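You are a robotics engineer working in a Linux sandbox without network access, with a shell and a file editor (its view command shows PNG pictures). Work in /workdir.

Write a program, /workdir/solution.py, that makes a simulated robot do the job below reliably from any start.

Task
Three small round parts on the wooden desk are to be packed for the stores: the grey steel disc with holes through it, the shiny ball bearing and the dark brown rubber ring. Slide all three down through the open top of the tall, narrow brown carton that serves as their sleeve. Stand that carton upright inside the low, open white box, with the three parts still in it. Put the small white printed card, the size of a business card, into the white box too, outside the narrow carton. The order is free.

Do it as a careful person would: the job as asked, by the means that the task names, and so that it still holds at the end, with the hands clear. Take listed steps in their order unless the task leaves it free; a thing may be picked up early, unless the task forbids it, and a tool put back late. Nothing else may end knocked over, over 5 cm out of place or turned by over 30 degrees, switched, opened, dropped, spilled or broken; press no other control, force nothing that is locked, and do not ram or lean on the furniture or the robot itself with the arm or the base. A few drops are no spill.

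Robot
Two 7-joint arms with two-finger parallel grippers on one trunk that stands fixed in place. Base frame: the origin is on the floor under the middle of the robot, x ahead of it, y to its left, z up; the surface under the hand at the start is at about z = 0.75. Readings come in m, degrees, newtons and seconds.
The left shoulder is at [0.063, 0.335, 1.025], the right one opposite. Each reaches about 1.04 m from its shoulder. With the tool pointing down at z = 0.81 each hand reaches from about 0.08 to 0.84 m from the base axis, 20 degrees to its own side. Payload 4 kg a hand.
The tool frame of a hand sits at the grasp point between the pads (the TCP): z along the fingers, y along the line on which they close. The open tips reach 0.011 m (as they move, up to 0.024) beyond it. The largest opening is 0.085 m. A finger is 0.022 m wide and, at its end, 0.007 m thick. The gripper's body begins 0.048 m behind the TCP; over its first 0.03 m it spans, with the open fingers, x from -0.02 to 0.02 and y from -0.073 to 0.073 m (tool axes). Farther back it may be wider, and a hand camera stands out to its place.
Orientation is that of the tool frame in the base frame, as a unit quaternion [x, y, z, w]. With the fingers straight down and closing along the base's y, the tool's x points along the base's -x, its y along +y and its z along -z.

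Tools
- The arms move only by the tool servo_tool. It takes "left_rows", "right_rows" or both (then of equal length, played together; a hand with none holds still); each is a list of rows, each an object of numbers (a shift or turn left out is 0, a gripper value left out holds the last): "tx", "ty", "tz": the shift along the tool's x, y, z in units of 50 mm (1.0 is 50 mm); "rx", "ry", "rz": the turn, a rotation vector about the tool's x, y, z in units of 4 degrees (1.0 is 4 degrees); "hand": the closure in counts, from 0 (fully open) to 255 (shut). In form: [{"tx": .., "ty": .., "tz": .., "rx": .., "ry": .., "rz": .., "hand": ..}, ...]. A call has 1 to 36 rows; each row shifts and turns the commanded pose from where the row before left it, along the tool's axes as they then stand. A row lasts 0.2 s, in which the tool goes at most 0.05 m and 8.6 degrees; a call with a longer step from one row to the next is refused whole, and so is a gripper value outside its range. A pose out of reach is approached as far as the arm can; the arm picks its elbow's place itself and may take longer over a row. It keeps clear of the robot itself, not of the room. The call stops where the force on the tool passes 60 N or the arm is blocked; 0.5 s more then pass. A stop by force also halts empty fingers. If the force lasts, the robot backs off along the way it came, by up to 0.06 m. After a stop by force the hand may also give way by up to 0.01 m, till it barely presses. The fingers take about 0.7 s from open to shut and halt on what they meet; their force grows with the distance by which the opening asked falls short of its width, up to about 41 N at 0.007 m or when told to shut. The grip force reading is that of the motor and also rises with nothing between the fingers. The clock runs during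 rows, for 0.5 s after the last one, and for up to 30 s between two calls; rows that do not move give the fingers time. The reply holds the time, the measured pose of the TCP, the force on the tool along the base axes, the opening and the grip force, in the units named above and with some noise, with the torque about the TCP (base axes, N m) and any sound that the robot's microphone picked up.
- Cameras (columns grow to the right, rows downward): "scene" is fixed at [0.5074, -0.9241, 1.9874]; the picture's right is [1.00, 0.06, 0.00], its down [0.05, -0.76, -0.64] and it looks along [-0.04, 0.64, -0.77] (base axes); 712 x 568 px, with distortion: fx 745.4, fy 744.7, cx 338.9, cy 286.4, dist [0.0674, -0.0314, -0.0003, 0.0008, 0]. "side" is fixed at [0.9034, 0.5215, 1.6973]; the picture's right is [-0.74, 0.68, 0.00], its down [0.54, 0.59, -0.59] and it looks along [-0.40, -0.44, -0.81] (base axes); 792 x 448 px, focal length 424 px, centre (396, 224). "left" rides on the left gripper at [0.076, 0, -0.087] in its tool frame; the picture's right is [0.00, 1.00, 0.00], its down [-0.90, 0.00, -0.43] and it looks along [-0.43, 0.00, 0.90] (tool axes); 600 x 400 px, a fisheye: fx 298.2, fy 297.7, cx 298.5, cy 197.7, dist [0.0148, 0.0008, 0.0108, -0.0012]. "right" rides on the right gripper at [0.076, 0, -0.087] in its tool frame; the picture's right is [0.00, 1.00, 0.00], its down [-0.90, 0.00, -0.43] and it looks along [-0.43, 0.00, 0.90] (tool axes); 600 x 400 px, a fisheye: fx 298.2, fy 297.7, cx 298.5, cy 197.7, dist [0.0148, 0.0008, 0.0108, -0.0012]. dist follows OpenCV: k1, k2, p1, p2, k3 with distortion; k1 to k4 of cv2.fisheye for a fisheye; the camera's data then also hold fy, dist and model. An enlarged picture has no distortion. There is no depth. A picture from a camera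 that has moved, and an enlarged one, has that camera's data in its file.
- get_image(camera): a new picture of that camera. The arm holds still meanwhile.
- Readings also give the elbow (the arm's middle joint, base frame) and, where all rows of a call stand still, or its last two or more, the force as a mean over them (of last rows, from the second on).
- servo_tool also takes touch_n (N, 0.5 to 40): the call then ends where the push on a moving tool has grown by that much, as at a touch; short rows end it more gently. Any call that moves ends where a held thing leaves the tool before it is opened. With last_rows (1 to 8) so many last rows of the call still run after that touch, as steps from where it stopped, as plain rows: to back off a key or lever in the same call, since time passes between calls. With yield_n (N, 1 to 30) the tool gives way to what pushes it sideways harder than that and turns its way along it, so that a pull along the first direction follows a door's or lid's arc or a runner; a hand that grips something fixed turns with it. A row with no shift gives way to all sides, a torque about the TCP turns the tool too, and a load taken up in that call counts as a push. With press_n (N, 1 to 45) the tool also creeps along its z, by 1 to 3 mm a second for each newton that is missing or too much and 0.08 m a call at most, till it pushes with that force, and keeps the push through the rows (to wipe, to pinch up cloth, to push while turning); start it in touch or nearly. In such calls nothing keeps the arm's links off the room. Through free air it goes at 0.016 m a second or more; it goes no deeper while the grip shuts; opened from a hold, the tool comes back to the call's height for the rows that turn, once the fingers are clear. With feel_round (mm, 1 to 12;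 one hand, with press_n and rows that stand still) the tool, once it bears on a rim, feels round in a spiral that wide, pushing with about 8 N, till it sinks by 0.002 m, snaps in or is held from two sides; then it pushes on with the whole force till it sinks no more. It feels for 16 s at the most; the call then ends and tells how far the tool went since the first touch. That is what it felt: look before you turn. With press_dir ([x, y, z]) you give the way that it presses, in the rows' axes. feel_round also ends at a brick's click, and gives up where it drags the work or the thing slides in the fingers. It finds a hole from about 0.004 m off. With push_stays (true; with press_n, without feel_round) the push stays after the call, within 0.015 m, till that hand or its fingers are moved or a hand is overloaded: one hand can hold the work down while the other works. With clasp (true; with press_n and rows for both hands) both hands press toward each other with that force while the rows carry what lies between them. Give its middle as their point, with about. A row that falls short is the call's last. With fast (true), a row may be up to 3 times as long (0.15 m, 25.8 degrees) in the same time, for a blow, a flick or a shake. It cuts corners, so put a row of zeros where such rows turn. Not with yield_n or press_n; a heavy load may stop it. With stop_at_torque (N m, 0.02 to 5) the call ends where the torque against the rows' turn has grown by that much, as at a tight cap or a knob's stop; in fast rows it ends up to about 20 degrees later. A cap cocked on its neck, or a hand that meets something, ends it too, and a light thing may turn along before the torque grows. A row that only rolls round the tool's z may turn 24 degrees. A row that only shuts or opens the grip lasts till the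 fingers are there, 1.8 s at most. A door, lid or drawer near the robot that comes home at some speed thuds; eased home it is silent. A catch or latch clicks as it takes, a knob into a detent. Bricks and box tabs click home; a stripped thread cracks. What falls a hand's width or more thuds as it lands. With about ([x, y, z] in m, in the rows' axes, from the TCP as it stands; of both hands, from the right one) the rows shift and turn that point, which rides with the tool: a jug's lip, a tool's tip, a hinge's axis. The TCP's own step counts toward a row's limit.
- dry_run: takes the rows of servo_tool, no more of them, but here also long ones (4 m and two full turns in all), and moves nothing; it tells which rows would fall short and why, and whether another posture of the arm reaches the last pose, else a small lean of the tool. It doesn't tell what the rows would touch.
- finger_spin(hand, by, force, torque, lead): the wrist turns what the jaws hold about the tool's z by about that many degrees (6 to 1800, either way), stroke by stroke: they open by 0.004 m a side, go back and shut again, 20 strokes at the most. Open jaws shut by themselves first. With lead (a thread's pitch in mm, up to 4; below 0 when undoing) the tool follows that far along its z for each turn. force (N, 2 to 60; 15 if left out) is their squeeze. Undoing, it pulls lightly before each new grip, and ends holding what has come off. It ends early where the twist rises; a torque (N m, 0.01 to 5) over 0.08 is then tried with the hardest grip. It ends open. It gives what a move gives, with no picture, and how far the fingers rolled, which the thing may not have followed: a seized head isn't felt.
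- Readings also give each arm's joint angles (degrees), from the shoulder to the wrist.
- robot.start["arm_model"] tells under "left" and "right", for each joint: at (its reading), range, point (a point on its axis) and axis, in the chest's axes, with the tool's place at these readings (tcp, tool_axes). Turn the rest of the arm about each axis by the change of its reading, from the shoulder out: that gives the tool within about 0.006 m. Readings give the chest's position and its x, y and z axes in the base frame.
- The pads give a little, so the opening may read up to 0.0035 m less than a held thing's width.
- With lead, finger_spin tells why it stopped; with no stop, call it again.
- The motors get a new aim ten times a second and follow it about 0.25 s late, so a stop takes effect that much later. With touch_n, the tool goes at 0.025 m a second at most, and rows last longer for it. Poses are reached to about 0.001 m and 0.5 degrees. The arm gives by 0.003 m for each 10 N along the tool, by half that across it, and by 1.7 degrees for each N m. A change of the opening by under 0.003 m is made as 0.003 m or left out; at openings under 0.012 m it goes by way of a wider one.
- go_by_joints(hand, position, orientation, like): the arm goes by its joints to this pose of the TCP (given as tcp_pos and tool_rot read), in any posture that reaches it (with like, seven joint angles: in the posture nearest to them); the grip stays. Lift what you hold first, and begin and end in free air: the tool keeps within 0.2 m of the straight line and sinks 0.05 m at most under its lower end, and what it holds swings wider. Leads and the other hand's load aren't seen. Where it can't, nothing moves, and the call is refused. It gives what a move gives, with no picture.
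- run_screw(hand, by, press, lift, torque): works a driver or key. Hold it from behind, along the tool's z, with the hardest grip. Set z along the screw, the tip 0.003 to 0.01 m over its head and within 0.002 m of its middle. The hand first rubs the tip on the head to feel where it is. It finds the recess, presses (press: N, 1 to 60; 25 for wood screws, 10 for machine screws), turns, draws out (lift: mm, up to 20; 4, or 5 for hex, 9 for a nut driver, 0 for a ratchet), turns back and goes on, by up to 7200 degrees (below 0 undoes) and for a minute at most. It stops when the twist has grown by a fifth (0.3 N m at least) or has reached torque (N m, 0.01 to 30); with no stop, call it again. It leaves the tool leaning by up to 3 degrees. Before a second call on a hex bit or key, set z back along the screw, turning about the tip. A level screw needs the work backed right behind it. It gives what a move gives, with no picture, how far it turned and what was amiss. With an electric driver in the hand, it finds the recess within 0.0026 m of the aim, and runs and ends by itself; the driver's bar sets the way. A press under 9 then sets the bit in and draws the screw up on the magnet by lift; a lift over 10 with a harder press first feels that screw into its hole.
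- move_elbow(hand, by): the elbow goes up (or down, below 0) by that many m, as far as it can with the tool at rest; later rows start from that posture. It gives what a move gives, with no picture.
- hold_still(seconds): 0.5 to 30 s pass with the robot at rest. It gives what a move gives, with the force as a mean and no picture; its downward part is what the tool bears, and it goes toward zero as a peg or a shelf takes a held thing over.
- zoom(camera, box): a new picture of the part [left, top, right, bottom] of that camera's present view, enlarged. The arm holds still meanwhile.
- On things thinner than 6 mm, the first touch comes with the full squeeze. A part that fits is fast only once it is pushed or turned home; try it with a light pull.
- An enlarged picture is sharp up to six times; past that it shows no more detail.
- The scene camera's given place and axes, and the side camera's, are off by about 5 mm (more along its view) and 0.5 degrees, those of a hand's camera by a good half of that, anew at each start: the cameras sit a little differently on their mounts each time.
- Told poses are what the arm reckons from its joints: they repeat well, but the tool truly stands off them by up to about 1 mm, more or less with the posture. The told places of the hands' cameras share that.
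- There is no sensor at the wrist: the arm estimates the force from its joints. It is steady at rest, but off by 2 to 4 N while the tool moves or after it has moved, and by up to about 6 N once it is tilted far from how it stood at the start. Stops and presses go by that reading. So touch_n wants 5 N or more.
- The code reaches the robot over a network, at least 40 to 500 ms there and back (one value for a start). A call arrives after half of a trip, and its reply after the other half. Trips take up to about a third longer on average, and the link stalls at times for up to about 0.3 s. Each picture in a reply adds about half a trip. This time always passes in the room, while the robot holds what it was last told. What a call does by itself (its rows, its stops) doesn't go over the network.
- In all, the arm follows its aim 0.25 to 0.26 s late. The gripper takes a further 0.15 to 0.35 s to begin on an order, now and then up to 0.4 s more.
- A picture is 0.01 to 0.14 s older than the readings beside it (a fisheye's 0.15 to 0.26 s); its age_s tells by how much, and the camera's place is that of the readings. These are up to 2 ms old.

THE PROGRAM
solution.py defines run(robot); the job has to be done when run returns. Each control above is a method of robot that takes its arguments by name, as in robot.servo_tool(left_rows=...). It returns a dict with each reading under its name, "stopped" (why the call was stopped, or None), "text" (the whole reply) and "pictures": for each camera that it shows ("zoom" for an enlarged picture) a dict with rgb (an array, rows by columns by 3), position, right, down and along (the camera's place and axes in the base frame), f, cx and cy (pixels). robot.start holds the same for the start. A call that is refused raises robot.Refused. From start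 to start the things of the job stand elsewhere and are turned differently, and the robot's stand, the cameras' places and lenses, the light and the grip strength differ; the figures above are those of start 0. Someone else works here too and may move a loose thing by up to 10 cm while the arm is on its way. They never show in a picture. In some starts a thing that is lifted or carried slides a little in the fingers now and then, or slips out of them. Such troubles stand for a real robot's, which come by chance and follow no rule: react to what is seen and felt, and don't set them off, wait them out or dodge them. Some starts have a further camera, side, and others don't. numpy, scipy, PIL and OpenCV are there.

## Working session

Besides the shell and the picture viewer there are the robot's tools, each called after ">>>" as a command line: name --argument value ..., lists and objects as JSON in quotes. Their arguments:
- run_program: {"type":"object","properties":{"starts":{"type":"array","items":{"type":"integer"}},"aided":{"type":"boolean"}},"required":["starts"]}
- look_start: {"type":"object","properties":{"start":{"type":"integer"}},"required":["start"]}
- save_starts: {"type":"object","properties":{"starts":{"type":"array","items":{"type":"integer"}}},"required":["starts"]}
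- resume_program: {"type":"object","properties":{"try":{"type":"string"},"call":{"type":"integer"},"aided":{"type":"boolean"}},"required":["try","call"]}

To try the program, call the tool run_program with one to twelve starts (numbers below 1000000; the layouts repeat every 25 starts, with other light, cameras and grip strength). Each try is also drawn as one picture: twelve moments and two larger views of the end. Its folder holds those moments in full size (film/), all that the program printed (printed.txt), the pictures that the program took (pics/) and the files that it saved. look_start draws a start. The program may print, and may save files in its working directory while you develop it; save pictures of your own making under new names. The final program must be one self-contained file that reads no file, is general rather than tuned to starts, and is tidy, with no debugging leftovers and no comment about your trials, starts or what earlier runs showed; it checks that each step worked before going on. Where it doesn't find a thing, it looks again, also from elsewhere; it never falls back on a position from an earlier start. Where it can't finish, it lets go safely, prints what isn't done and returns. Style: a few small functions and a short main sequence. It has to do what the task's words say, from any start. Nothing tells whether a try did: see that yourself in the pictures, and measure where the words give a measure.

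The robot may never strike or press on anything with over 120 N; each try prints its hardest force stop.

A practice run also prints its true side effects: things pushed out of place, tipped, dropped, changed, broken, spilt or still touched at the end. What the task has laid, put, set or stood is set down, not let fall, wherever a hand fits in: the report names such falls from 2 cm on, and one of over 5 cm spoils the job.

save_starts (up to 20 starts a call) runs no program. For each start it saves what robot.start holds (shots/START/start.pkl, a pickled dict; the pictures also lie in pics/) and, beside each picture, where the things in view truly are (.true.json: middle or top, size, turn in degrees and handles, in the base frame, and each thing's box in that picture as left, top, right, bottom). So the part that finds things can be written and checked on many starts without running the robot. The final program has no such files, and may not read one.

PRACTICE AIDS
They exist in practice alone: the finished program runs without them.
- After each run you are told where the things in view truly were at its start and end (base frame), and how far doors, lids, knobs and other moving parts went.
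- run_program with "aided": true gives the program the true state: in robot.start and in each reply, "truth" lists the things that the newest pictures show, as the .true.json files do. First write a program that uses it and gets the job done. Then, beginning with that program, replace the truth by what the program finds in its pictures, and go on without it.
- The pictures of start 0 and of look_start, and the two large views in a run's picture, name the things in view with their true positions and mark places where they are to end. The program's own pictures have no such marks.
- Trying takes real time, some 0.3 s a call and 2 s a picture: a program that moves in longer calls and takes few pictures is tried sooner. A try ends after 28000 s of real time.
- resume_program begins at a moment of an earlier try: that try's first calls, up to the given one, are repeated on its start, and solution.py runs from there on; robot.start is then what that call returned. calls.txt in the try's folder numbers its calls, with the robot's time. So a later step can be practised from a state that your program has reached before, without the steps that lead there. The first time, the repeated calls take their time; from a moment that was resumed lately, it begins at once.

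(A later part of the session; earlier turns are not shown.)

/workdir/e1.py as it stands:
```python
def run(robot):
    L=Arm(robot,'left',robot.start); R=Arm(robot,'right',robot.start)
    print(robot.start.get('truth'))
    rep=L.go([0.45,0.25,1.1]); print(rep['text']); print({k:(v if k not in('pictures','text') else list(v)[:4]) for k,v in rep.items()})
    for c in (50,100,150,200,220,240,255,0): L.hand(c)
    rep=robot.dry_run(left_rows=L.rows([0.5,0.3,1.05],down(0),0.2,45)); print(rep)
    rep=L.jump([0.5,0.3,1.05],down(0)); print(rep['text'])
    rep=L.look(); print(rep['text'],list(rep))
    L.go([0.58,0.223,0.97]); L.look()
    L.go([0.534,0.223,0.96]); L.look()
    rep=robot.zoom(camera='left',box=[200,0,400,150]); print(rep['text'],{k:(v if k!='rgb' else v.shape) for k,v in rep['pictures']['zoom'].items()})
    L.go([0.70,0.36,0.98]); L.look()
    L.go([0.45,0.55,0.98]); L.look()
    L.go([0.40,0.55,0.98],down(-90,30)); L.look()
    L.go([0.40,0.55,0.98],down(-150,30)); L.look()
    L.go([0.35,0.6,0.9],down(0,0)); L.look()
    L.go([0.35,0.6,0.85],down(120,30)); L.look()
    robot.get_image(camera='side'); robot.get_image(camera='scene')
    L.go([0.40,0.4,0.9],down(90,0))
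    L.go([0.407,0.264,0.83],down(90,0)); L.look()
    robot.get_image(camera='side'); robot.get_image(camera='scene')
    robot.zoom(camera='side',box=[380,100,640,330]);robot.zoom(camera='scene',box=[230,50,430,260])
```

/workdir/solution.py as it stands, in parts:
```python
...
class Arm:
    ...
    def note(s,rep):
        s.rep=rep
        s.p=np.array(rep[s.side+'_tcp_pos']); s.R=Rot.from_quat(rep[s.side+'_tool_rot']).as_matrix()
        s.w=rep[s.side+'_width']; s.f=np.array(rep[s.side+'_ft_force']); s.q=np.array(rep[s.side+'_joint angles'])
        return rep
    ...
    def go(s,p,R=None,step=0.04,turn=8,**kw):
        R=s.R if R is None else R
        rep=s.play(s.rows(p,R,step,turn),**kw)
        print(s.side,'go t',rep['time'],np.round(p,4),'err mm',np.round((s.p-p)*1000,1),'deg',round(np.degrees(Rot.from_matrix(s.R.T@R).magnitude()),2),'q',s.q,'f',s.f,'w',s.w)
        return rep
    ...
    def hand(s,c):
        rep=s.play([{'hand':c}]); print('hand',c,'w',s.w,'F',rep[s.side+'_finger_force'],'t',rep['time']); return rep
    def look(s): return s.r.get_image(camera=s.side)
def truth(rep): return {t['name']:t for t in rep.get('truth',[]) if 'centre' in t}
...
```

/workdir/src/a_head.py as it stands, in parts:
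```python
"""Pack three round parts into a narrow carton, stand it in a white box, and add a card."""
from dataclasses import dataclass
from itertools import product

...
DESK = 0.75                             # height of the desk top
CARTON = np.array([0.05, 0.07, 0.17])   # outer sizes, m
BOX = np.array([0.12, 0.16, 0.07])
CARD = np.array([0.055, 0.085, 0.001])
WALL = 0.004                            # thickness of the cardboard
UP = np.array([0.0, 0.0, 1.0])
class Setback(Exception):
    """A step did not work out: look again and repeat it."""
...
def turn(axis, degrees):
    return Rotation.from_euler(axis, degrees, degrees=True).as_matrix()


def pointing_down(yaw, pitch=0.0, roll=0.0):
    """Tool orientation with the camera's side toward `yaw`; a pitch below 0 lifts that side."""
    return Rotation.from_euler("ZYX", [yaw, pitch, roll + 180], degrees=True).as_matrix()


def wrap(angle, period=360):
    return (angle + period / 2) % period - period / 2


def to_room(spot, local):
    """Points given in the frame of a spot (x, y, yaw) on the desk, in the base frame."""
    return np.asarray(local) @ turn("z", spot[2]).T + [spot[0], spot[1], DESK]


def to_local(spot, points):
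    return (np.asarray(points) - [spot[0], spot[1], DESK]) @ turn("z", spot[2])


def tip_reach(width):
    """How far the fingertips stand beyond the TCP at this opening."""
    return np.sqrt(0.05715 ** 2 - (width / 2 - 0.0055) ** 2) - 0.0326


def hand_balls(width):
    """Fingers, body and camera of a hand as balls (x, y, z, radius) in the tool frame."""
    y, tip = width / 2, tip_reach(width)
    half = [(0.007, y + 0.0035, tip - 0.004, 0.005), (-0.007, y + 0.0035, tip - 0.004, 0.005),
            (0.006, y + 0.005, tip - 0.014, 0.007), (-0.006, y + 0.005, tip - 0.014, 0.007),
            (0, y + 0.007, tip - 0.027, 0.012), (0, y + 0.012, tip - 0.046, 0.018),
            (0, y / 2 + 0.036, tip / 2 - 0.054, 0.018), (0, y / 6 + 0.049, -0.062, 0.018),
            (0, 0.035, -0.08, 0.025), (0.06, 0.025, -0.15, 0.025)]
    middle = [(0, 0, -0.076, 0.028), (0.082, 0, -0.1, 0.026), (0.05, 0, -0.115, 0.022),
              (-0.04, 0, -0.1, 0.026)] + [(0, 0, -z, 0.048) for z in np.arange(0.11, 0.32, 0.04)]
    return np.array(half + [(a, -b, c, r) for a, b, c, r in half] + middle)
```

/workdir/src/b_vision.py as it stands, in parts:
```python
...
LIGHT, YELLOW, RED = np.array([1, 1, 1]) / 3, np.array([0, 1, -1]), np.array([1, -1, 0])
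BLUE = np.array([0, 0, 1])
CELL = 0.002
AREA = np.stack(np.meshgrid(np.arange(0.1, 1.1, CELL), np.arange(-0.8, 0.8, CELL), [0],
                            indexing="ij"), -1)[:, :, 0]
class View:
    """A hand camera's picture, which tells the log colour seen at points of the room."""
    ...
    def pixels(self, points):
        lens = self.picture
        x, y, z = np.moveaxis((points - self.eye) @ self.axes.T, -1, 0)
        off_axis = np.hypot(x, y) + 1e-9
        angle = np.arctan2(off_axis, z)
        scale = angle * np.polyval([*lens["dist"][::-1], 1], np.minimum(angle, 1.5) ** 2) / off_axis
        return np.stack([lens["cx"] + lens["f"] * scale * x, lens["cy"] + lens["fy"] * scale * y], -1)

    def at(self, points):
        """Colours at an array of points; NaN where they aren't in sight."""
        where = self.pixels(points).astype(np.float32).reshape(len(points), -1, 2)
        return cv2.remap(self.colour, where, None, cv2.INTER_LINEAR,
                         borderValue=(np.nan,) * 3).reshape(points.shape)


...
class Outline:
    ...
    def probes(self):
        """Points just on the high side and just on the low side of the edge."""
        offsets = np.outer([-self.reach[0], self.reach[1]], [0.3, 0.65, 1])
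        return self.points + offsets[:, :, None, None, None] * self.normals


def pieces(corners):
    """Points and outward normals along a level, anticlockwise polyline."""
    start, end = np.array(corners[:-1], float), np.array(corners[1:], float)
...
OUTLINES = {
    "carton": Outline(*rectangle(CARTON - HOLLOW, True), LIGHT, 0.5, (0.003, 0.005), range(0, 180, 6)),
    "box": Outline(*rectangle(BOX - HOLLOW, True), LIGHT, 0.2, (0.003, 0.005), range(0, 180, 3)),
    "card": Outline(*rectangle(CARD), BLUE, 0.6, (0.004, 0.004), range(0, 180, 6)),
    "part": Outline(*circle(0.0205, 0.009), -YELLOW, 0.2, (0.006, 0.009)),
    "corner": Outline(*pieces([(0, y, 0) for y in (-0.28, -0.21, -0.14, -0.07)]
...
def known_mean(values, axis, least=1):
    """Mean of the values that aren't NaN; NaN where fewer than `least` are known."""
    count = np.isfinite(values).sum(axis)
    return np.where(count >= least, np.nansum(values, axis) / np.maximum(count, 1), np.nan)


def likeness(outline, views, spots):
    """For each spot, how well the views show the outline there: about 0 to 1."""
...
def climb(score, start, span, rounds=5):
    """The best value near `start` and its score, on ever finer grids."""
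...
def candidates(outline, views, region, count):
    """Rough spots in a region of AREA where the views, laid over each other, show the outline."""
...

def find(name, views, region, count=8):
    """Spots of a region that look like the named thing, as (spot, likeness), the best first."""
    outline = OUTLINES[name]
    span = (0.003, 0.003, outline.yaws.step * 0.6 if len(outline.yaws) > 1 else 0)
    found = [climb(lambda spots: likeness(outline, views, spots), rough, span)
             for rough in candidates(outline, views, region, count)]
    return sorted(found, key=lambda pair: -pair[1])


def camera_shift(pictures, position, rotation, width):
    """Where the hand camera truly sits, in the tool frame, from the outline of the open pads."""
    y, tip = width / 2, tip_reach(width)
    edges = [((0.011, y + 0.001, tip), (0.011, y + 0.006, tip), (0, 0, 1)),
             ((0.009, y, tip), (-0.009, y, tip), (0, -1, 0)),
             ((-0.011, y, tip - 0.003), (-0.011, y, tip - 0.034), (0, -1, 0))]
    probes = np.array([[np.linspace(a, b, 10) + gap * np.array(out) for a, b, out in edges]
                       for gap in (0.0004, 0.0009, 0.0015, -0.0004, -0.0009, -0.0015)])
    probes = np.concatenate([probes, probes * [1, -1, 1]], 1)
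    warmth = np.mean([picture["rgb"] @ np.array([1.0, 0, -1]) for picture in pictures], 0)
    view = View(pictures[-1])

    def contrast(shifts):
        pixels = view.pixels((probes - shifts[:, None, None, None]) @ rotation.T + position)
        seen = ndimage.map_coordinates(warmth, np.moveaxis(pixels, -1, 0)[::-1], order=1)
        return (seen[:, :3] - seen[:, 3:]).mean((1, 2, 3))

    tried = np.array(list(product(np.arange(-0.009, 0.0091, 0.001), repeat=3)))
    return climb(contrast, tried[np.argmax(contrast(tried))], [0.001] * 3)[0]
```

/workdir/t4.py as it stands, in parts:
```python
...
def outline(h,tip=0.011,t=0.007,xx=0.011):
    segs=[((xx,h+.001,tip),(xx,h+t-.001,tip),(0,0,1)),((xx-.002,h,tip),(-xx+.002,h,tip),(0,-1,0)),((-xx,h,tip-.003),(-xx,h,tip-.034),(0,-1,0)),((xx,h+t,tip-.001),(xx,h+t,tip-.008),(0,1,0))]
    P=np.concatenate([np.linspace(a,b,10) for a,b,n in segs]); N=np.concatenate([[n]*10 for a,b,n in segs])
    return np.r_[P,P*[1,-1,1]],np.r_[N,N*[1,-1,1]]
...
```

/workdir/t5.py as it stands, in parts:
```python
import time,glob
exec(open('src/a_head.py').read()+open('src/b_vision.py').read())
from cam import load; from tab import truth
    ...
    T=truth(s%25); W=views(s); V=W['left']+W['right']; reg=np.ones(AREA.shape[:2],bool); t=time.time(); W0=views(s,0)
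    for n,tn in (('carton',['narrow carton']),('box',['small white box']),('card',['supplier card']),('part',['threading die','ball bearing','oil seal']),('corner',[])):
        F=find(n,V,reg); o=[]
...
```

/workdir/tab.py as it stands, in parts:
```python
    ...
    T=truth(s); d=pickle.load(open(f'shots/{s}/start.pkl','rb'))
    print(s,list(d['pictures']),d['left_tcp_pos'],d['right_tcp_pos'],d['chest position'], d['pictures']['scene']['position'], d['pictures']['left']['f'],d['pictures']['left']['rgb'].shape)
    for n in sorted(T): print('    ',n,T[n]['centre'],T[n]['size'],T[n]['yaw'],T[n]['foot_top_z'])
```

View /workdir/v/a.jpg

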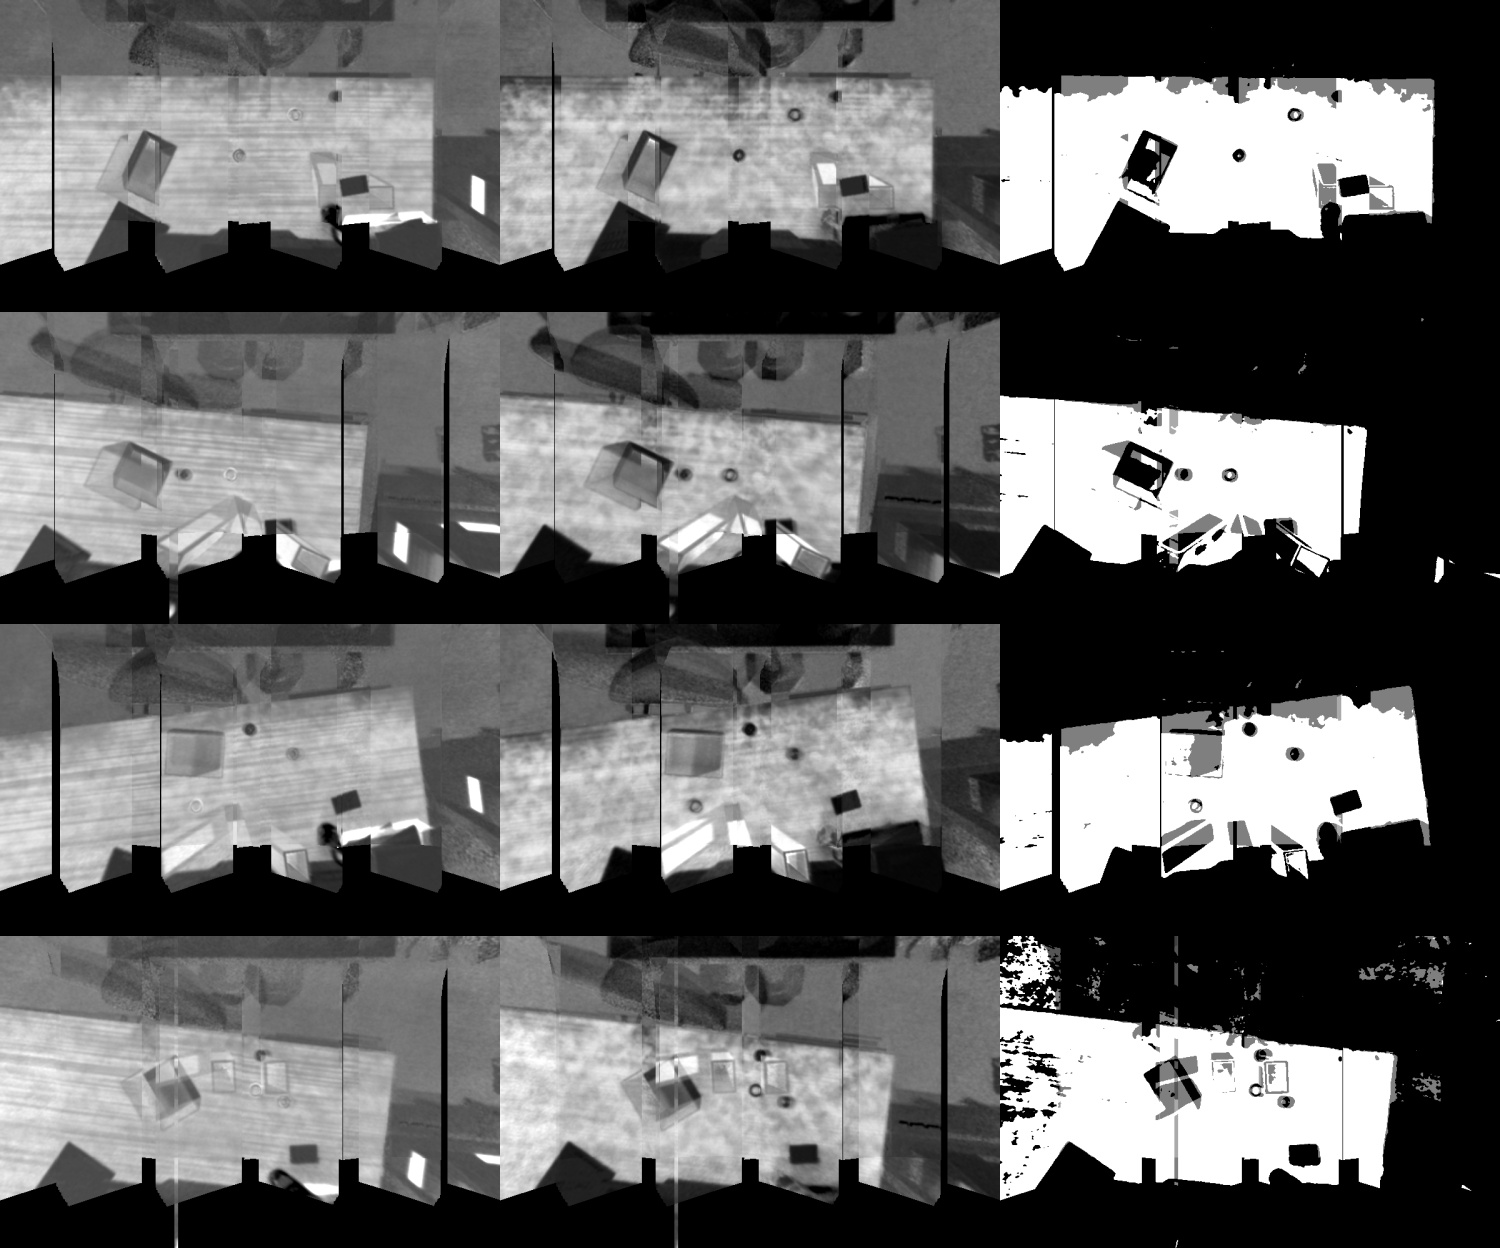

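```bash
cd /workdir; python3 - <<'E'
import re
s=open('src/b_vision.py').read()
s=s.replace('''        return np.stack([lens["cx"] + lens["f"] * scale * x, lens["cy"] + lens["fy"] * scale * y], -1)
''','''        return np.stack([lens["cx"] + lens["f"] * scale * x,
                         lens["cy"] + lens["fy"] * scale * y], -1) - 0.5
''')
s=s.replace('''        return self.points + offsets[:, :, None, None, None] * self.normals
''','''        return self.points + offsets[:, :, None, None, None] * self.normals

    def raised(self, height):
        return replace(self, points=self.points + height * UP)
''')
a=s.index('def find(name'); b=s.index('def camera_shift')
s=s[:a]+'''def refine(outline, views, rough, span=0.003):
    """The spot near a rough one where the outline fits best, and its likeness."""
    swing = outline.yaws.step * 0.6 if len(outline.yaws) > 1 else 0
    return climb(lambda spots: likeness(outline, views, spots), rough, (span, span, swing))


def find(outline, views, region, count=6):
    """The spots in a region that show the outline, the best first."""
    fits = [refine(outline, views, rough) for rough in candidates(outline, views, region, count)]
    spots = []
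    for spot, score in sorted(fits, key=lambda fit: -fit[1]):
        if score > SURE and all(apart(spot, other) > 0.03 for other in spots):
            spots.append(spot)
    return spots


def around(spot, radius):
    """The region of AREA within a radius of a spot."""
    return np.linalg.norm(AREA[..., :2] - spot[:2], axis=-1) < radius


def bare_wood(views):
    """The region of AREA where the views show the bare desk top."""
    plane = AREA + DESK * UP
    ahead = (np.abs(plane[..., 0] - 0.62) < 0.12) & (np.abs(plane[..., 1]) < 0.35)
    votes = []
    for view in views:
        hue = cv2.GaussianBlur(view.at(plane) @ np.c_[RED, YELLOW], (5, 5), 1)
        off = np.linalg.norm((hue - np.nanmedian(hue[ahead], 0)) / [0.1, 0.17], axis=-1)
        votes.append(np.where(np.isfinite(off), off < 1, np.nan))
    wood = ndimage.binary_opening(known_mean(np.array(votes), 0) > 0.3, iterations=2)
    labels, _ = ndimage.label(wood)
    return labels == np.bincount(labels[ahead & wood]).argmax()


def desk_corner(views, wood):
    """The desk's near left corner as a spot: x runs along the left edge, away from the robot."""
    border = AREA[wood & ~ndimage.binary_erosion(wood, border_value=1)]

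    def straightest(values):
        counts, bounds = np.histogram(values[values < np.percentile(values, 2) + 0.04],
                                      np.arange(-1.2, 1.2, CELL))
        counts = ndimage.gaussian_filter1d(counts.astype(float), 1)
        return counts.max(), bounds[counts.argmax()]

    yaw = max(np.arange(-30, 30, 0.25), key=lambda a: straightest(border @ turn("z", a)[:, 0])[0])
    local = border @ turn("z", yaw)
    rough = turn("z", yaw) @ [straightest(local[:, 0])[1], -straightest(-local[:, 1])[1], 0]
    return refine(OUTLINES["corner"], views, rough + yaw * UP)[0]


'''+s[b:]
s=s.replace('CELL = 0.002\n','SURE = 0.42                             # likeness from which a thing counts as seen\nCELL = 0.002\n')
s=s.replace("    return climb(contrast, tried[np.argmax(contrast(tried))], [0.001] * 3)[0]","    return climb(contrast, tried[np.argmax(contrast(tried))], [0.001] * 3)[0] - [0.002, 0, 0]")
open('src/b_vision.py','w').write(s)
s=open('src/a_head.py').read()
s=s.replace('import dataclass\n','import dataclass, replace\n').replace('''def to_room(''','''def apart(a, b):
    """Level distance between two points or spots."""
    return np.hypot(a[0] - b[0], a[1] - b[1])


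def to_room(''').replace('''def tip_reach''','''def between(start, end, step, swing):
    """Poses on the straight way from one pose to another, without the first."""
    spin = Rotation.from_matrix(start[1].T @ end[1]).as_rotvec()
    count = int(1 + max(np.linalg.norm(end[0] - start[0]) / step,
                        np.degrees(np.linalg.norm(spin)) / swing))
    shares = np.arange(1, count + 1)[:, None] / count
    return list(zip(start[0] + shares * (end[0] - start[0]),
                    start[1] @ Rotation.from_rotvec(shares * spin).as_matrix()))


def above(pose, height):
    return pose[0] + height * UP, pose[1]


def tip_reach''').replace('''def hand_balls''','''def tip_drop(rotation, width):
    """How far the lowest corner of the pads lies under the TCP."""
    return 0.011 * abs(rotation[2, 0]) - tip_reach(width) * rotation[2, 2]


def hand_balls''')+'''def placed(balls, pose):
    """Balls of the tool frame, in the base frame."""
    return np.c_[balls[:, :3] @ pose[1].T + pose[0], balls[:, 3]]


'''
open('src/a_head.py','w').write(s)
E
cat > src/c_arm.py <<'E'
# ---------------------------------------------------------------- arms

TRAVEL = DESK + 0.37                    # height at which the hands go from place to place
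OPEN = 0.0855
UPPER_ARM, FOREARM, HAND = 0.4208, 0.3143, 0.3095
CAMERA = np.array([0.076, 0, -0.087])


class Arm:
    """One arm with its gripper and camera. A pose is (position, rotation matrix) of the tool."""

    def __init__(self, robot, side):
        self.robot, self.side = robot, side
        self.sign = 1 if side == "left" else -1
        model = robot.start["arm_model"][side]
        self.limits = np.array(model["range"])
        self.shoulder = np.add(robot.start["chest position"], model["point"][1])
        self.shift = None       # correction of the camera's place
        self.parked = False
        self.way_back = None    # while a thing is held: a pose at which to set it down again
        self.note(robot.start)

    def note(self, reply, aim=None):
        """Take over the readings; rows count from the last aim as long as that was reached."""
        self.pose = (np.array(reply[f"{self.side}_tcp_pos"]),
                     Rotation.from_quat(reply[f"{self.side}_tool_rot"]).as_matrix())
        self.width = reply[f"{self.side}_width"]
        self.squeeze = reply[f"{self.side}_finger_force"]
        reached = aim and not reply["stopped"] and np.linalg.norm(aim[0] - self.pose[0]) < 0.003
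        self.aim = aim if reached else self.pose
        return reply

    def play(self, rows, aim, **options):
        self.parked = False
        return self.note(self.robot.servo_tool(**{f"{self.side}_rows": rows}, **options), aim)

    def rows(self, poses):
        rows = []
        for (p0, r0), (p1, r1) in zip([self.aim] + poses, poses):
            row = np.r_[(p1 - p0) @ r0 / 0.05, Rotation.from_matrix(r0.T @ r1).as_rotvec(True) / 4]
            rows.append(dict(zip(("tx", "ty", "tz", "rx", "ry", "rz"), row.tolist())))
        return rows

    def steer(self, pose, step, swing, **options):
        """Go straight to a pose; returns why the way ended early, or None."""
        way = between(self.aim, pose, step, swing)
        for first in range(0, len(way), 36):
            poses = way[first:first + 36]
            stopped = self.play(self.rows(poses), poses[-1], **options)["stopped"]
            if stopped:
                return stopped
        return "it fell short" if np.linalg.norm(pose[0] - self.pose[0]) > 0.012 else None

    def move(self, pose, step=0.03, swing=6, **options):
        stopped = self.steer(pose, step, swing, **options)
        if stopped:
            raise Setback(f"the {self.side} hand did not arrive: {stopped}")

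    def creep(self, pose):
        """Go slowly, and no farther than to a touch; returns the distance still left."""
        self.steer(pose, 0.004, 2, touch_n=7)
        return np.linalg.norm(pose[0] - self.pose[0])

    def swing(self, pose, joints):
        """Rise, and go by the joints to a pose in free air."""
        self.rise()
        self.parked = False
        reply = self.robot.go_by_joints(
            hand=self.side, position=pose[0].tolist(), like=joints.tolist(),
            orientation=Rotation.from_matrix(pose[1]).as_quat().tolist())
        if self.note(reply, pose)["stopped"]:
            raise Setback(f"the {self.side} arm was stopped: {reply['stopped']}")

    def rise(self):
        if self.pose[0][2] < TRAVEL - 0.02:
            self.move(self.aloft(self.aim))

    def aloft(self, pose):
        """The pose at travel height over this one, drawn in as far as the arm's reach asks."""
        position = np.array([*pose[0][:2], max(TRAVEL, pose[0][2])])
        wrist = position - HAND * pose[1][:, 2] - self.shoulder
        room = np.sqrt((0.95 * (UPPER_ARM + FOREARM)) ** 2 - wrist[2] ** 2)
        position[:2] -= wrist[:2] * max(0, 1 - room / np.linalg.norm(wrist[:2]))
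        return position, pose[1]

    def grip(self, width):
        """Open or shut the fingers to a width; returns the reply."""
        return self.play([{"hand": float(np.clip(255 * (1 - width / OPEN), 0, 255))}], self.aim)

    def picture(self):
        self.play([{}], self.aim)
        return self.robot.get_image(camera=self.side)["pictures"][self.side], self.pose

    def view(self, picture, pose, load=np.empty((0, 4))):
        fingers = hand_balls(self.width)
        hidden = placed(np.r_[fingers[fingers[:, 2] > -0.09], load], pose)
        return View(picture, pose[1] @ self.shift, hidden)

    def look(self, **options):
        return self.view(*self.picture(), **options)

    def postures(self, poses):
        """Joint angles [pose, posture, joint], elbows [pose, posture] and the elbow's swivel
        for a fan of postures through the poses; None if they are out of reach."""
        reach = np.array([p - HAND * r[:, 2] for p, r in poses])[:, None] - self.shoulder
        length = np.linalg.norm(reach, axis=-1, keepdims=True)
        if length.max() > UPPER_ARM + FOREARM - 0.01 or length.min() < 0.26:
            return None
        swivel = np.arange(-60, 61, 10)
        along = reach / length
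        aside = np.cross(UP, along) / np.linalg.norm(along[..., :2], axis=-1, keepdims=True)
        out = (np.cos(np.radians(swivel))[:, None] * np.cross(along, aside)
               + np.sin(np.radians(swivel))[:, None] * aside)
        lift = np.arccos((UPPER_ARM ** 2 + length ** 2 - FOREARM ** 2) / (2 * UPPER_ARM * length))
        upper = np.cos(lift) * along + np.sin(lift) * out
        lower = (reach - UPPER_ARM * upper) / FOREARM
        hinge = np.cross(out, along)
        frames = [np.stack([np.cross(hinge, z), hinge, z], -1) for z in (upper, lower)]
        flange = np.array([r * [-1, -1, 1] for _, r in poses])[:, None]
        shoulder, wrist = twists(frames[0]), twists(np.swapaxes(frames[1], -1, -2) @ flange)
        leans_back = (upper * along)[..., :2].sum(-1, keepdims=True) < 0
        bend = np.degrees(np.arccos((upper * lower).sum(-1, keepdims=True)))
        arm = np.concatenate([np.where(leans_back, shoulder[1], shoulder[0]), bend], -1)
        joints = np.concatenate([np.concatenate([arm, way], -1) for way in wrist], 1)
        signs = [-self.sign, 1, self.sign, 1, self.sign, 1, self.sign]
        return (np.unwrap(wrap(joints * signs), period=360, axis=0),
                np.tile(self.shoulder + UPPER_ARM * upper, (1, 2, 1)), np.tile(swivel, 2))


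def twists(frames):
    """Both sets of z-y-z angles of rotation matrices."""
    angles = np.degrees(np.stack([np.arctan2(frames[..., 1, 2], frames[..., 0, 2]),
                                  np.arccos(np.clip(frames[..., 2, 2], -1, 1)),
                                  np.arctan2(frames[..., 2, 1], -frames[..., 2, 0])], -1))
    return angles, angles * [1, -1, 1] + [180, 0, 180]


E
cat > src/d_scene.py <<'E'
# ---------------------------------------------------------------- the desk, and ways over it

CLUTTER = 0.1                           # height allowed for whatever else lies on the desk
CHAIR = 0.26                            # and for a chair's back in front of it


@dataclass
class Plan:
    """A way for one arm: by the joints to the first pose, then straight from pose to pose."""
    arm: Arm
    poses: list
    joints: np.ndarray
    merit: float


def best(plans):
    return max(filter(None, plans), key=lambda plan: plan.merit, default=None)


class Desk:
    """What has been seen on the desk, and the two arms that work over it."""

    def __init__(self, robot):
        self.arms = self.left, self.right = Arm(robot, "left"), Arm(robot, "right")
        self.corner = self.room = None
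        self.spots, self.parts = {}, []

    def survey(self, offset=0.0):
        """Look over the whole desk with both hands and find the things anew."""
        views = []
        for arm in self.arms:
            self.park(arm)
        for arm in self.arms:
            rotation = pointing_down(0, -27)
            poses = [(np.array([x + offset, arm.sign * (y - 2 * offset), TRAVEL]), rotation)
                     for x, y in ((0.4, 0.38), (0.56, 0.3), (0.72, 0.12), (0.56, 0.04), (0.4, 0.1))]
            self.begin(self.plan(arm, poses))
            shots = []
            for pose in poses:
                arm.move(pose, 0.045)
                shots.append(arm.picture())
            if arm.shift is None:
                arm.shift = camera_shift([picture for picture, _ in shots], *arm.pose, arm.width)
            views += [arm.view(*shot) for shot in shots]
        self.read(views)

    def read(self, views):
        wood = bare_wood(views)
        self.corner = desk_corner(views, wood)
        local = to_local(self.corner, AREA)
        top = (local[..., 0] > 0) & (local[..., 1] < 0)
        found = {name: find(OUTLINES[name], views, top) for name in ("box", "carton", "card")}
        self.spots = {name: spots[0] for name, spots in found.items() if spots}
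        self.parts = find(OUTLINES["part"], views, top & ndimage.binary_closing(wood, iterations=25), 10)[:3]
        clutter = ndimage.binary_opening(top & ~wood, iterations=4)
        clutter[clutter] = self.gaps(AREA[clutter] + DESK * UP) > 0.035
        if "box" in self.spots:
            clutter &= ~around(self.spots["box"], BOX[1] / 2)
        self.room = CELL * ndimage.distance_transform_edt(~clutter)

    def in_box(self, name):
        """Whether the middle of the named thing was seen inside the white box."""
        if not {name, "box"} <= set(self.spots):
            return False
        middle = to_local(self.spots["box"], to_room(self.spots[name], [0, 0, 0]))
        return bool(np.all(np.abs(middle[:2]) < BOX[:2] / 2 - 0.02))

    def blocks(self, skip):
        """The known obstacles as (spot, middle, size)."""
        if self.corner is not None and "chair" not in skip:
            yield self.corner, (-0.1, -1.3, 0), (0.14, 2, 2 * CHAIR)
        if "carton" in self.spots and "carton" not in skip:
            yield self.spots["carton"], (0, 0, CARTON[2] / 2), CARTON
        if "box" in self.spots:
            for way in np.array([(1, 0, 0), (-1, 0, 0), (0, 1, 0), (0, -1, 0)]):
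                yield self.spots["box"], (way * (BOX - WALL) + UP * BOX) / 2, np.where(way, WALL, BOX)
        for index, part in enumerate(self.parts):
            if index not in skip:
                yield part, (0, 0, 0), (0.04, 0.04, 0.028)

    def gaps(self, points, skip=()):
        """Distance from each point to the nearest known obstacle."""
        gaps = np.full(points.shape[:-1], 1.0)
        for spot, middle, size in self.blocks(skip):
            out = np.abs(to_local(spot, points) - middle) - np.divide(size, 2)
            gaps = np.minimum(gaps, np.linalg.norm(np.maximum(out, 0), axis=-1))
        return gaps

    def clutter_gaps(self, points):
        """Distance from each point to whatever else lies on the desk."""
        if self.room is None:
            return np.ones(len(points))
        level = ndimage.map_coordinates(self.room, ((points - AREA[0, 0]) / CELL).T[:2],
                                        order=0, mode="nearest")
        return np.hypot(level, np.maximum(points[:, 2] - DESK - CLUTTER, 0))

    def plan(self, arm, poses, width=OPEN, skip=(), cost=0.0):
        """A plan to come from aloft and pass through the poses; None where that isn't safe."""
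        poses = [arm.aloft(poses[0])] + poses
        if arm.postures(poses) is None:
            return None
        way = poses[:1] + [p for a, b in zip(poses, poses[1:]) for p in between(a, b, 0.04, 20)]
        balls = np.concatenate([placed(hand_balls(width), pose) for pose in way])
        gap = (self.gaps(balls[:, :3], skip) - balls[:, 3]).min()
        fan = arm.postures(way) if gap > 0.006 else None
        if fan is None:
            return None
        joints, elbows, swivel = fan
        slack = np.minimum(joints - arm.limits[:, 0], arm.limits[:, 1] - joints).min((0, 2))
        slack = np.minimum(slack, np.abs(joints[..., 5]).min(0) - 8)
        wrists = np.array([p - HAND * r[:, 2] for p, r in way])[:, None]
        links = np.array([elbows + share * (end - elbows) for end in (arm.shoulder, wrists)
                          for share in (0.1, 0.3, 0.5, 0.7)])
        slack[self.gaps(links[:, ::2]).min((0, 1)) < 0.065] = 0
        ease = np.where(slack > 7, np.minimum(slack, 25) / 25 - np.abs(swivel) / 90
                        - np.abs(joints[0, :, 4]) / 400, -np.inf)
        if ease.max() == -np.inf:
            return None
        loose = (self.clutter_gaps(balls[:, :3]) - balls[:, 3]).min()
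        merit = ease.max() + 80 * min(gap, 0.025) + 100 * min(loose, 0.015) - cost
        return Plan(arm, poses, joints[0, ease.argmax()], merit)

    def park(self, arm):
        if not arm.parked:
            pose = np.array([0.35, arm.sign * 0.65, TRAVEL + 0.03]), pointing_down(arm.sign * 30, -10)
            arm.swing(pose, self.plan(arm, [pose]).joints)
            arm.parked = True

    def begin(self, plan):
        """Clear the other arm away and go to the plan's first pose; returns the arm."""
        if plan is None:
            raise Setback("no safe way was found for the next move")
        self.park(self.left if plan.arm is self.right else self.right)
        plan.arm.swing(plan.poses[0], plan.joints)
        return plan.arm

    def look_at(self, point, arms, aside=0.0):
        """A close view from above and a little from the robot's side, where the desk doesn't glare."""
        def plans():
            for arm, yaw, pitch, height in product(arms, range(-90, 91, 30), (-10, -25), (0.24, 0.32, 0.4)):
                rotation = pointing_down(yaw, pitch)
                eye = point + [-0.15 * height, aside, height]
                yield self.plan(arm, [(eye - rotation @ CAMERA, rotation)], arm.width,
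                                cost=abs(yaw) / 200 + 6 * height + arm.parked)

        plan = best(plans())
        self.begin(plan).move(plan.poses[1])
        return plan.arm.look()

    def update(self, name, view, rise=0.0):
        """Find a thing again near its last spot; returns how far it has moved."""
        old = self.spots[name]
        spots = find(OUTLINES[name].raised(rise), [view], around(old, 0.13))
        if not spots:
            raise Setback(f"the {name} is no longer where it was")
        self.spots[name] = np.array([*spots[0][:2], old[2] + wrap(spots[0][2] - old[2], 180)])
        return apart(old, spots[0]) + 0.001 * abs(old[2] - self.spots[name][2])


E
cat > src/e_parts.py <<'E'
# ---------------------------------------------------------------- the round parts

PART_OPEN, PART_SHUT = 0.064, 0.035
NUDGE = 0.012                           # a thing that has moved farther is approached anew


def part_pose(spot, rotation):
    """The pose in which the very ends of the pads take a part that lies at a spot."""
    pad = rotation @ [-0.01 * rotation[2, 0], 0, tip_reach(0.04)]
    return np.array([*(spot - pad)[:2], DESK + 0.0015 + tip_drop(rotation, 0.038)]), rotation


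def mouth_pose(carton, rotation, held):
    """The pose that dips a held part into the carton's mouth, the fingers just over the rim."""
    height = DESK + CARTON[2] + 0.005 + tip_drop(rotation, 0.038)
    return np.array([*(carton - rotation @ held)[:2], height]), rotation


def plan_insert(desk, arm, taken_pitch):
    """The part only fits on edge, so the hand pitches over between taking and letting go."""
    def plans():
        for yaw, skew, tilt in product((0, 180), (0, -10, 10), (60, 70, 80, -60, -70, -80)):
            if abs(taken_pitch + tilt) <= 65:
                rotation = pointing_down(desk.spots["carton"][2] + yaw + skew, taken_pitch + tilt)
                pose = mouth_pose(desk.spots["carton"], rotation, tip_reach(0.04) * UP)
                yield desk.plan(arm, [above(pose, 0.06), pose], 0.05, ["carton"],
                                abs(skew) / 20 + (80 - abs(tilt)) / 40 + 0.4 * (tilt > 0))

    return best(plans())


def plan_pick(desk, index):
    """The best way to take a part such that the same hand can put it into the carton."""
    def plans():
        for arm, pitch in product(desk.arms, range(-30, 31, 10)):
            insert = plan_insert(desk, arm, pitch)
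            for yaw in range(0, 360, 15) if insert else ():
                pose = part_pose(desk.parts[index], pointing_down(yaw, pitch))
                yield desk.plan(arm, [above(pose, 0.055), pose], PART_OPEN, [index],
                                (pitch / 30) ** 2 + 0.2 * arm.parked - insert.merit)

    return best(plans())


def holds_part(arm):
    return arm.width > 0.03 and arm.squeeze > 1.2


def pick_part(desk, index, plan):
    """Take a part off the desk; returns its middle in the tool frame, or None if it had moved."""
    arm = desk.begin(plan)
    arm.grip(PART_OPEN)
    arm.move(plan.poses[1])
    old = desk.parts[index]
    others = desk.parts[:index] + desk.parts[index + 1:]
    seen = [spot for spot in find(OUTLINES["part"], [arm.look()], around(old, 0.13))
            if all(apart(spot, other) > 0.02 for other in others)]
    if not seen:
        raise Setback("a part is no longer where it was")
    desk.parts[index] = spot = min(seen, key=lambda s: apart(s, old))
    if apart(spot, old) > NUDGE:
        return None
    pose = part_pose(spot, plan.poses[1][1])
    arm.move(above(pose, 0.025), 0.015)
    if arm.creep(pose) > 0.004:
        raise Setback("the fingers met something on the way down")
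    arm.grip(PART_SHUT)
    if not holds_part(arm):
        raise Setback("the fingers missed the part")
    arm.way_back = pose
    held = (to_room(spot, 0.006 * UP) - arm.pose[0]) @ arm.pose[1] * [1, 0, 1]
    desk.parts = others
    arm.move(plan.poses[1], 0.015)
    return held


def insert_part(desk, arm, held):
    """Turn the held part on edge over the carton and let it slide in."""
    pitch = -np.degrees(np.arcsin(arm.way_back[1][2, 0]))
    for _ in range(3):
        plan = plan_insert(desk, arm, pitch)
        desk.begin(plan).move(plan.poses[1])
        if desk.update("carton", arm.look(load=[(*held, 0.026)])) < NUDGE:
            break
    else:
        raise Setback("the carton doesn't stay in place")
    pose = mouth_pose(desk.spots["carton"], plan.poses[1][1], held)
    arm.move(above(pose, 0.025), 0.015)
    if arm.creep(pose) > 0.004 or not holds_part(arm):
        raise Setback("the part did not enter the carton")
    arm.grip(max(arm.width + 0.008, 0.05))
    arm.way_back = None
    arm.move(above(pose, 0.04), 0.01)
    desk.update("carton", desk.look_at(to_room(desk.spots["carton"], 0.1 * UP), [arm]))


def pack_parts(desk):
    """Put in the parts one by one, the handiest first; move the carton where it is in the way."""
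    for _ in range(8):
        plans = [plan_pick(desk, index) for index in range(len(desk.parts))]
        if not plans:
            return
        plan = best(plans)
        if plan is None:
            shift_carton(desk)
            continue
        held = pick_part(desk, [other is plan for other in plans].index(True), plan)
        if held is not None:
            insert_part(desk, plan.arm, held)


E
cat > src/f_carton.py <<'E'
# ---------------------------------------------------------------- the carton

def carton_pose(spot, yaw, pitch, floor=0.0):
    """The pose that holds the standing carton just under its rim."""
    return to_room(spot, (floor + CARTON[2] - 0.02) * UP), pointing_down(spot[2] + yaw, pitch)


def plan_carry(desk, targets, floor, lift):
    """The best plan to carry the carton upright to one of the spots, with its grasp and spot."""
    options = []
    for arm, target, flip, yaw, pitch in product(desk.arms, targets, (0, 180), range(0, 360, 90),
                                                 (0, -15, 15, -30, 30, -45)):
        target = target + flip * UP
        start = carton_pose(desk.spots["carton"], yaw, pitch)
        end = carton_pose(target, yaw, pitch, floor)
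        cost = abs(pitch) / 45 + abs(wrap(target[2] - desk.spots["carton"][2])) / 200 + (yaw % 180 == 0)
        plan = desk.plan(arm, [above(start, 0.1), start, above(start, lift), above(end, lift), end],
                         skip=["carton"], cost=cost)
        if plan:
            options.append((plan, yaw, pitch, target))
    if not options:
        raise Setback("no hand can carry the carton to where it has to go")
    return max(options, key=lambda option: option[0].merit)


def pick_carton(desk, targets, floor, lift):
    """Take the carton by its top and lift it; returns the arm, the grasp and the spot to go to."""
    for _ in range(3):
        plan, yaw, pitch, target = plan_carry(desk, targets, floor, lift)
        arm = desk.begin(plan)
        arm.grip(OPEN)
        arm.move(plan.poses[1])
        if desk.update("carton", arm.look()) < NUDGE:
            break
    else:
        raise Setback("the carton doesn't stay in place")
    pose = carton_pose(desk.spots["carton"], yaw, pitch)
    width = CARTON[0 if yaw % 180 else 1]
    arm.move(above(pose, 0.05), 0.015)
    if arm.creep(pose) > 0.004:
        raise Setback("the fingers met the carton's rim")
    arm.grip(width + 0.006)
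    arm.grip(width - 0.002)
    if arm.squeeze < 3:
        raise Setback("the fingers missed the carton")
    arm.way_back = pose
    arm.move(above(pose, lift), 0.012)
    return arm, (yaw, pitch), target


def stand_carton(desk, arm, grasp, spot, floor):
    """Lower the held carton till it stands, let go, and see that it stays upright there."""
    pose = carton_pose(spot, *grasp, floor)
    arm.move(above(pose, arm.aim[0][2] - pose[0][2]), 0.015, 4)
    if arm.creep(above(pose, -0.003)) > 0.03:
        raise Setback("the carton came down on something")
    if arm.squeeze < 3:
        raise Setback("the carton has left the fingers")
    arm.grip(OPEN)
    arm.way_back = None
    arm.move(above(pose, 0.1), 0.015)
    desk.spots["carton"] = spot
    if desk.update("carton", arm.look(), floor) > NUDGE:
        raise Setback("the carton doesn't stand where it was set")


def free_spot(desk):
    """A spot with room all round that both hands reach, off the card's way to the edge."""
    points = AREA[::10, ::10].reshape(-1, 3) + DESK * UP
    local = to_local(desk.corner, points)
    room = np.min([desk.gaps(points, ["carton", "chair"]), desk.clutter_gaps(points),
                   local[:, 0] + 0.03, -local[:, 1]], 0)
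    if "card" in desk.spots and not desk.in_box("card"):
        for point in np.linspace(desk.spots["card"], desk.corner, 10):
            room = np.minimum(room, apart(points.T, point) - 0.03)
    merit = np.minimum(room, 0.14) - 0.2 * apart(points.T, (0.6, 0))
    merit[apart(points.T, desk.spots["box"]) < BOX[1] / 2] = -1
    return points[merit.argmax()] * [1, 1, 0]


def shift_carton(desk):
    """Stand the carton on a free spot with its broad side to the robot."""
    spot = free_spot(desk)
    way = np.linspace(desk.spots["carton"], spot, 20) * [1, 1, 0] + (DESK + 0.07) * UP
    clear = min(desk.gaps(way, ["carton"]).min(), desk.clutter_gaps(way[3:]).min()) > 0.05
    arm, grasp, spot = pick_carton(desk, [spot], 0.0, 0.03 if clear else BOX[2] + 0.035)
    stand_carton(desk, arm, grasp, spot, 0.0)


def box_carton(desk):
    """Stand the carton in the half of the white box that the card leaves free."""
    def place():
        return np.array([*to_room(desk.spots["box"], [0, 0.033 * end, 0])[:2], desk.spots["box"][2] + 90])

    card = desk.spots["card"] if desk.in_box("card") else np.zeros(3)
    end = -1 if to_local(desk.spots["box"], card)[1] > 0 else 1
    arm, grasp, spot = pick_carton(desk, [place()], WALL, BOX[2] + 0.035)
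    flip = spot - place()
    arm.move(above(carton_pose(spot, *grasp), BOX[2] + 0.035), 0.02, 5)
    axis = to_room(spot, np.outer(np.linspace(0.13, 0.25, 5), UP))
    load = np.c_[(axis - arm.pose[0]) @ arm.pose[1], np.full(5, 0.046)]
    desk.update("box", arm.look(load=load))
    stand_carton(desk, arm, grasp, place() + flip, WALL)


E
cat > src/g_card.py <<'E'
# ---------------------------------------------------------------- the card

SLANT = 30                              # the card sticks out over the left edge at this angle
INSET = 0.011                           # with its middle this far from the edge
BITE = 0.019                            # how much of it the pads take
ASIDE = 0.009                           # the left pads sit this far off its middle line


def level(heading):
    """Tool orientation with the fingers level along a heading, one over the other."""
    return pointing_down(heading + 90, 0, -90)


def edge_spot(desk, inset):
    return np.array([*to_room(desk.corner, [0.085, -inset, 0])[:2], desk.corner[2] + SLANT])


def plan_slide(desk, goal):
    """A stroke with two fingertips on the card that brings it nearer to a spot."""
    card = desk.spots["card"].copy()
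    card[2] = goal[2] + wrap(card[2] - goal[2], 180)
    strokes = np.ceil(max(apart(card, goal) / 0.2, abs(card[2] - goal[2]) / 45, 0.1))

    def plans(end):
        for arm, yaw, pitch in product(desk.arms, range(-90, 91, 30), (0, -15, -25, -35)):
            poses = []
            for spot in (card, end):
                rotation = pointing_down(spot[2] + yaw, pitch)
                tip = rotation @ [0.011 * np.sign(pitch), 0, tip_reach(0.016)]
                poses.append((to_room(spot, [0, -0.012, CARD[2]]) - tip, rotation))
            yield desk.plan(arm, [above(poses[0], 0.07), *poses], 0.016,
                            cost=abs(pitch) / 60 + abs(yaw) / 200 + arm.parked)

    for detour in (0, 25, -25, 50, -50, 75, -75, 100, -100):
        end = card + turn("z", detour) @ (goal - card) / strokes
        way = np.linspace(card, end, 9)[2:] * [1, 1, 0] + DESK * UP
        room = min(desk.gaps(way).min(), desk.clutter_gaps(way).min() + 0.02)
        plan = best(plans(end)) if room > 0.055 else None
        if plan:
            return plan, end
    return None, None


def slide_card(desk, plan, end):
    """Press the fingertips on the card, draw it along and look where it has got to."""
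    arm = desk.begin(plan)
    arm.grip(0.016)
    _, hover, start, finish = plan.poses
    arm.move(hover)
    arm.move(above(start, 0.006), 0.015)
    press = dict(press_n=9, press_dir=(-UP @ start[1]).tolist())
    arm.play([{}] * 6, None, push_stays=True, **press)
    target = np.array([*finish[0][:2], arm.pose[0][2]]), finish[1]
    arm.play([{}] + arm.rows(between(arm.aim, target, 0.0065, 2)), None, **press)
    arm.steer(above(arm.aim, 0.02), 0.004, 2)
    arm.aim = arm.pose
    desk.spots["card"] = end
    sight_card(desk, [arm])


def sight_card(desk, arms):
    """Look closely at the card, and at the desk's edge if that is near."""
    near = apart(desk.spots["card"], desk.corner) < 0.17
    view = desk.look_at(to_room(desk.spots["card"], [0, 0, 0]), arms, -0.02)
    desk.update("card", view)
    if near:
        desk.corner = refine(OUTLINES["corner"], [view], desk.corner)[0]


def overhang_card(desk):
    """Slide the card till one end sticks out over the desk's left edge."""
    sight_card(desk, desk.arms)
    for _ in range(12):
        card, goal = desk.spots["card"], edge_spot(desk, INSET)
        twist = abs(wrap(card[2] - goal[2], 180))
        if abs(to_local(desk.corner, card)[1] + INSET) < 0.003 and apart(card, goal) < 0.02 and twist < 6:
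            return
        if apart(card, goal) > 0.06 or twist > 15:
            goal = edge_spot(desk, 0.04)
        plan, end = plan_slide(desk, goal)
        if plan:
            slide_card(desk, plan, end)
        else:
            shift_carton(desk)
    raise Setback("the card could not be slid to the edge")


def holds_card(arm):
    return 0.0004 < arm.width < 0.004


def pinch_card(desk):
    """Take the overhanging end by its faces with the left hand and lift the card in over the desk."""
    card = desk.spots["card"].copy()
    card[2] = desk.corner[2] + SLANT + wrap(card[2] - desk.corner[2] - SLANT, 180)
    rotation = level(card[2] - 90)
    position = to_room(card, [ASIDE, CARD[1] / 2 - BITE + tip_reach(0), CARD[2]])
    ahead = rotation[:, 2]
    before = position - 0.04 * ahead, rotation
    plan = desk.plan(desk.left, [before, (position, rotation)], 0.025)
    arm = desk.begin(plan)
    arm.grip(0.025)
    arm.move(above(before, 0.1))
    arm.move(before, 0.015)
    if arm.creep((position, rotation)) > 0.004:
        arm.move(before, 0.01)
        raise Setback("the fingers met the desk's edge")
    arm.grip(0.012)
    arm.grip(0)
    if not holds_card(arm):
        arm.grip(0.025)
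        arm.move(before, 0.01)
        raise Setback("the fingers missed the card")
    arm.move((position + 0.015 * UP, rotation), 0.008)
    arm.move((position + 0.08 * UP + 0.065 * ahead, rotation), 0.02)
    del desk.spots["card"]


def hand_over(desk):
    """Pass the card to the right hand, which takes it by a long side."""
    left, right = desk.arms
    card = np.array([0.62, 0.06, 45.0])
    height = TRAVEL - DESK
    offer = to_room(card, [ASIDE, CARD[1] / 2 - BITE + tip_reach(0), height]), level(-45)
    take = to_room(card, [BITE - CARD[0] / 2 - tip_reach(0), -0.008, height]), level(45) * [-1, -1, 1]
    before = take[0] - 0.06 * take[1][:, 2], take[1]
    plan = desk.plan(right, [before, take], 0.025)
    left.rise()
    left.move(offer)
    right.grip(0.025)
    right.swing(before, plan.joints)
    if right.creep(take) > 0.004:
        raise Setback("the hands met")
    right.grip(0.012)
    right.grip(0)
    if not holds_card(right):
        raise Setback("the right hand missed the card")
    left.grip(0.025)
    left.move((offer[0] - 0.1 * offer[1][:, 2], offer[1]), 0.015)


def plan_lay(desk):
    """Stand the card's free edge near one end of the box, leaning toward the middle."""
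    def plans():
        for end, lean, pitch in product((0, 180), (20, 28, 36), (0, -10, 10)):
            for flip in ([1, 1, 1], [-1, -1, 1]):
                spot = desk.spots["box"] + end * UP
                rotation = pointing_down(spot[2], 0, -lean) @ turn("y", pitch) * flip
                edge = rotation @ [0, 0, tip_reach(0) - BITE + CARD[0]]
                height = WALL + 0.003 + CARD[1] / 2 * abs(rotation[2, 0])
                pose = to_room(spot, [0, 0.014 - BOX[1] / 2, height]) - edge, rotation
                yield desk.plan(desk.right, [above(pose, 0.12), pose], 0.014,
                                cost=abs(pitch) / 10 - lean / 40)

    return best(plans())


def lay_card(desk):
    """Set the card's edge on the box's floor, and let it down off the lower finger."""
    for _ in range(3):
        plan, old = plan_lay(desk), desk.spots["box"]
        arm = desk.begin(plan)
        arm.move(plan.poses[1])
        if desk.update("box", arm.look()) < NUDGE:
            break
    else:
        raise Setback("the box doesn't stay in place")
    pose = plan.poses[2][0] + (desk.spots["box"] - old) * [1, 1, 0], plan.poses[2][1]
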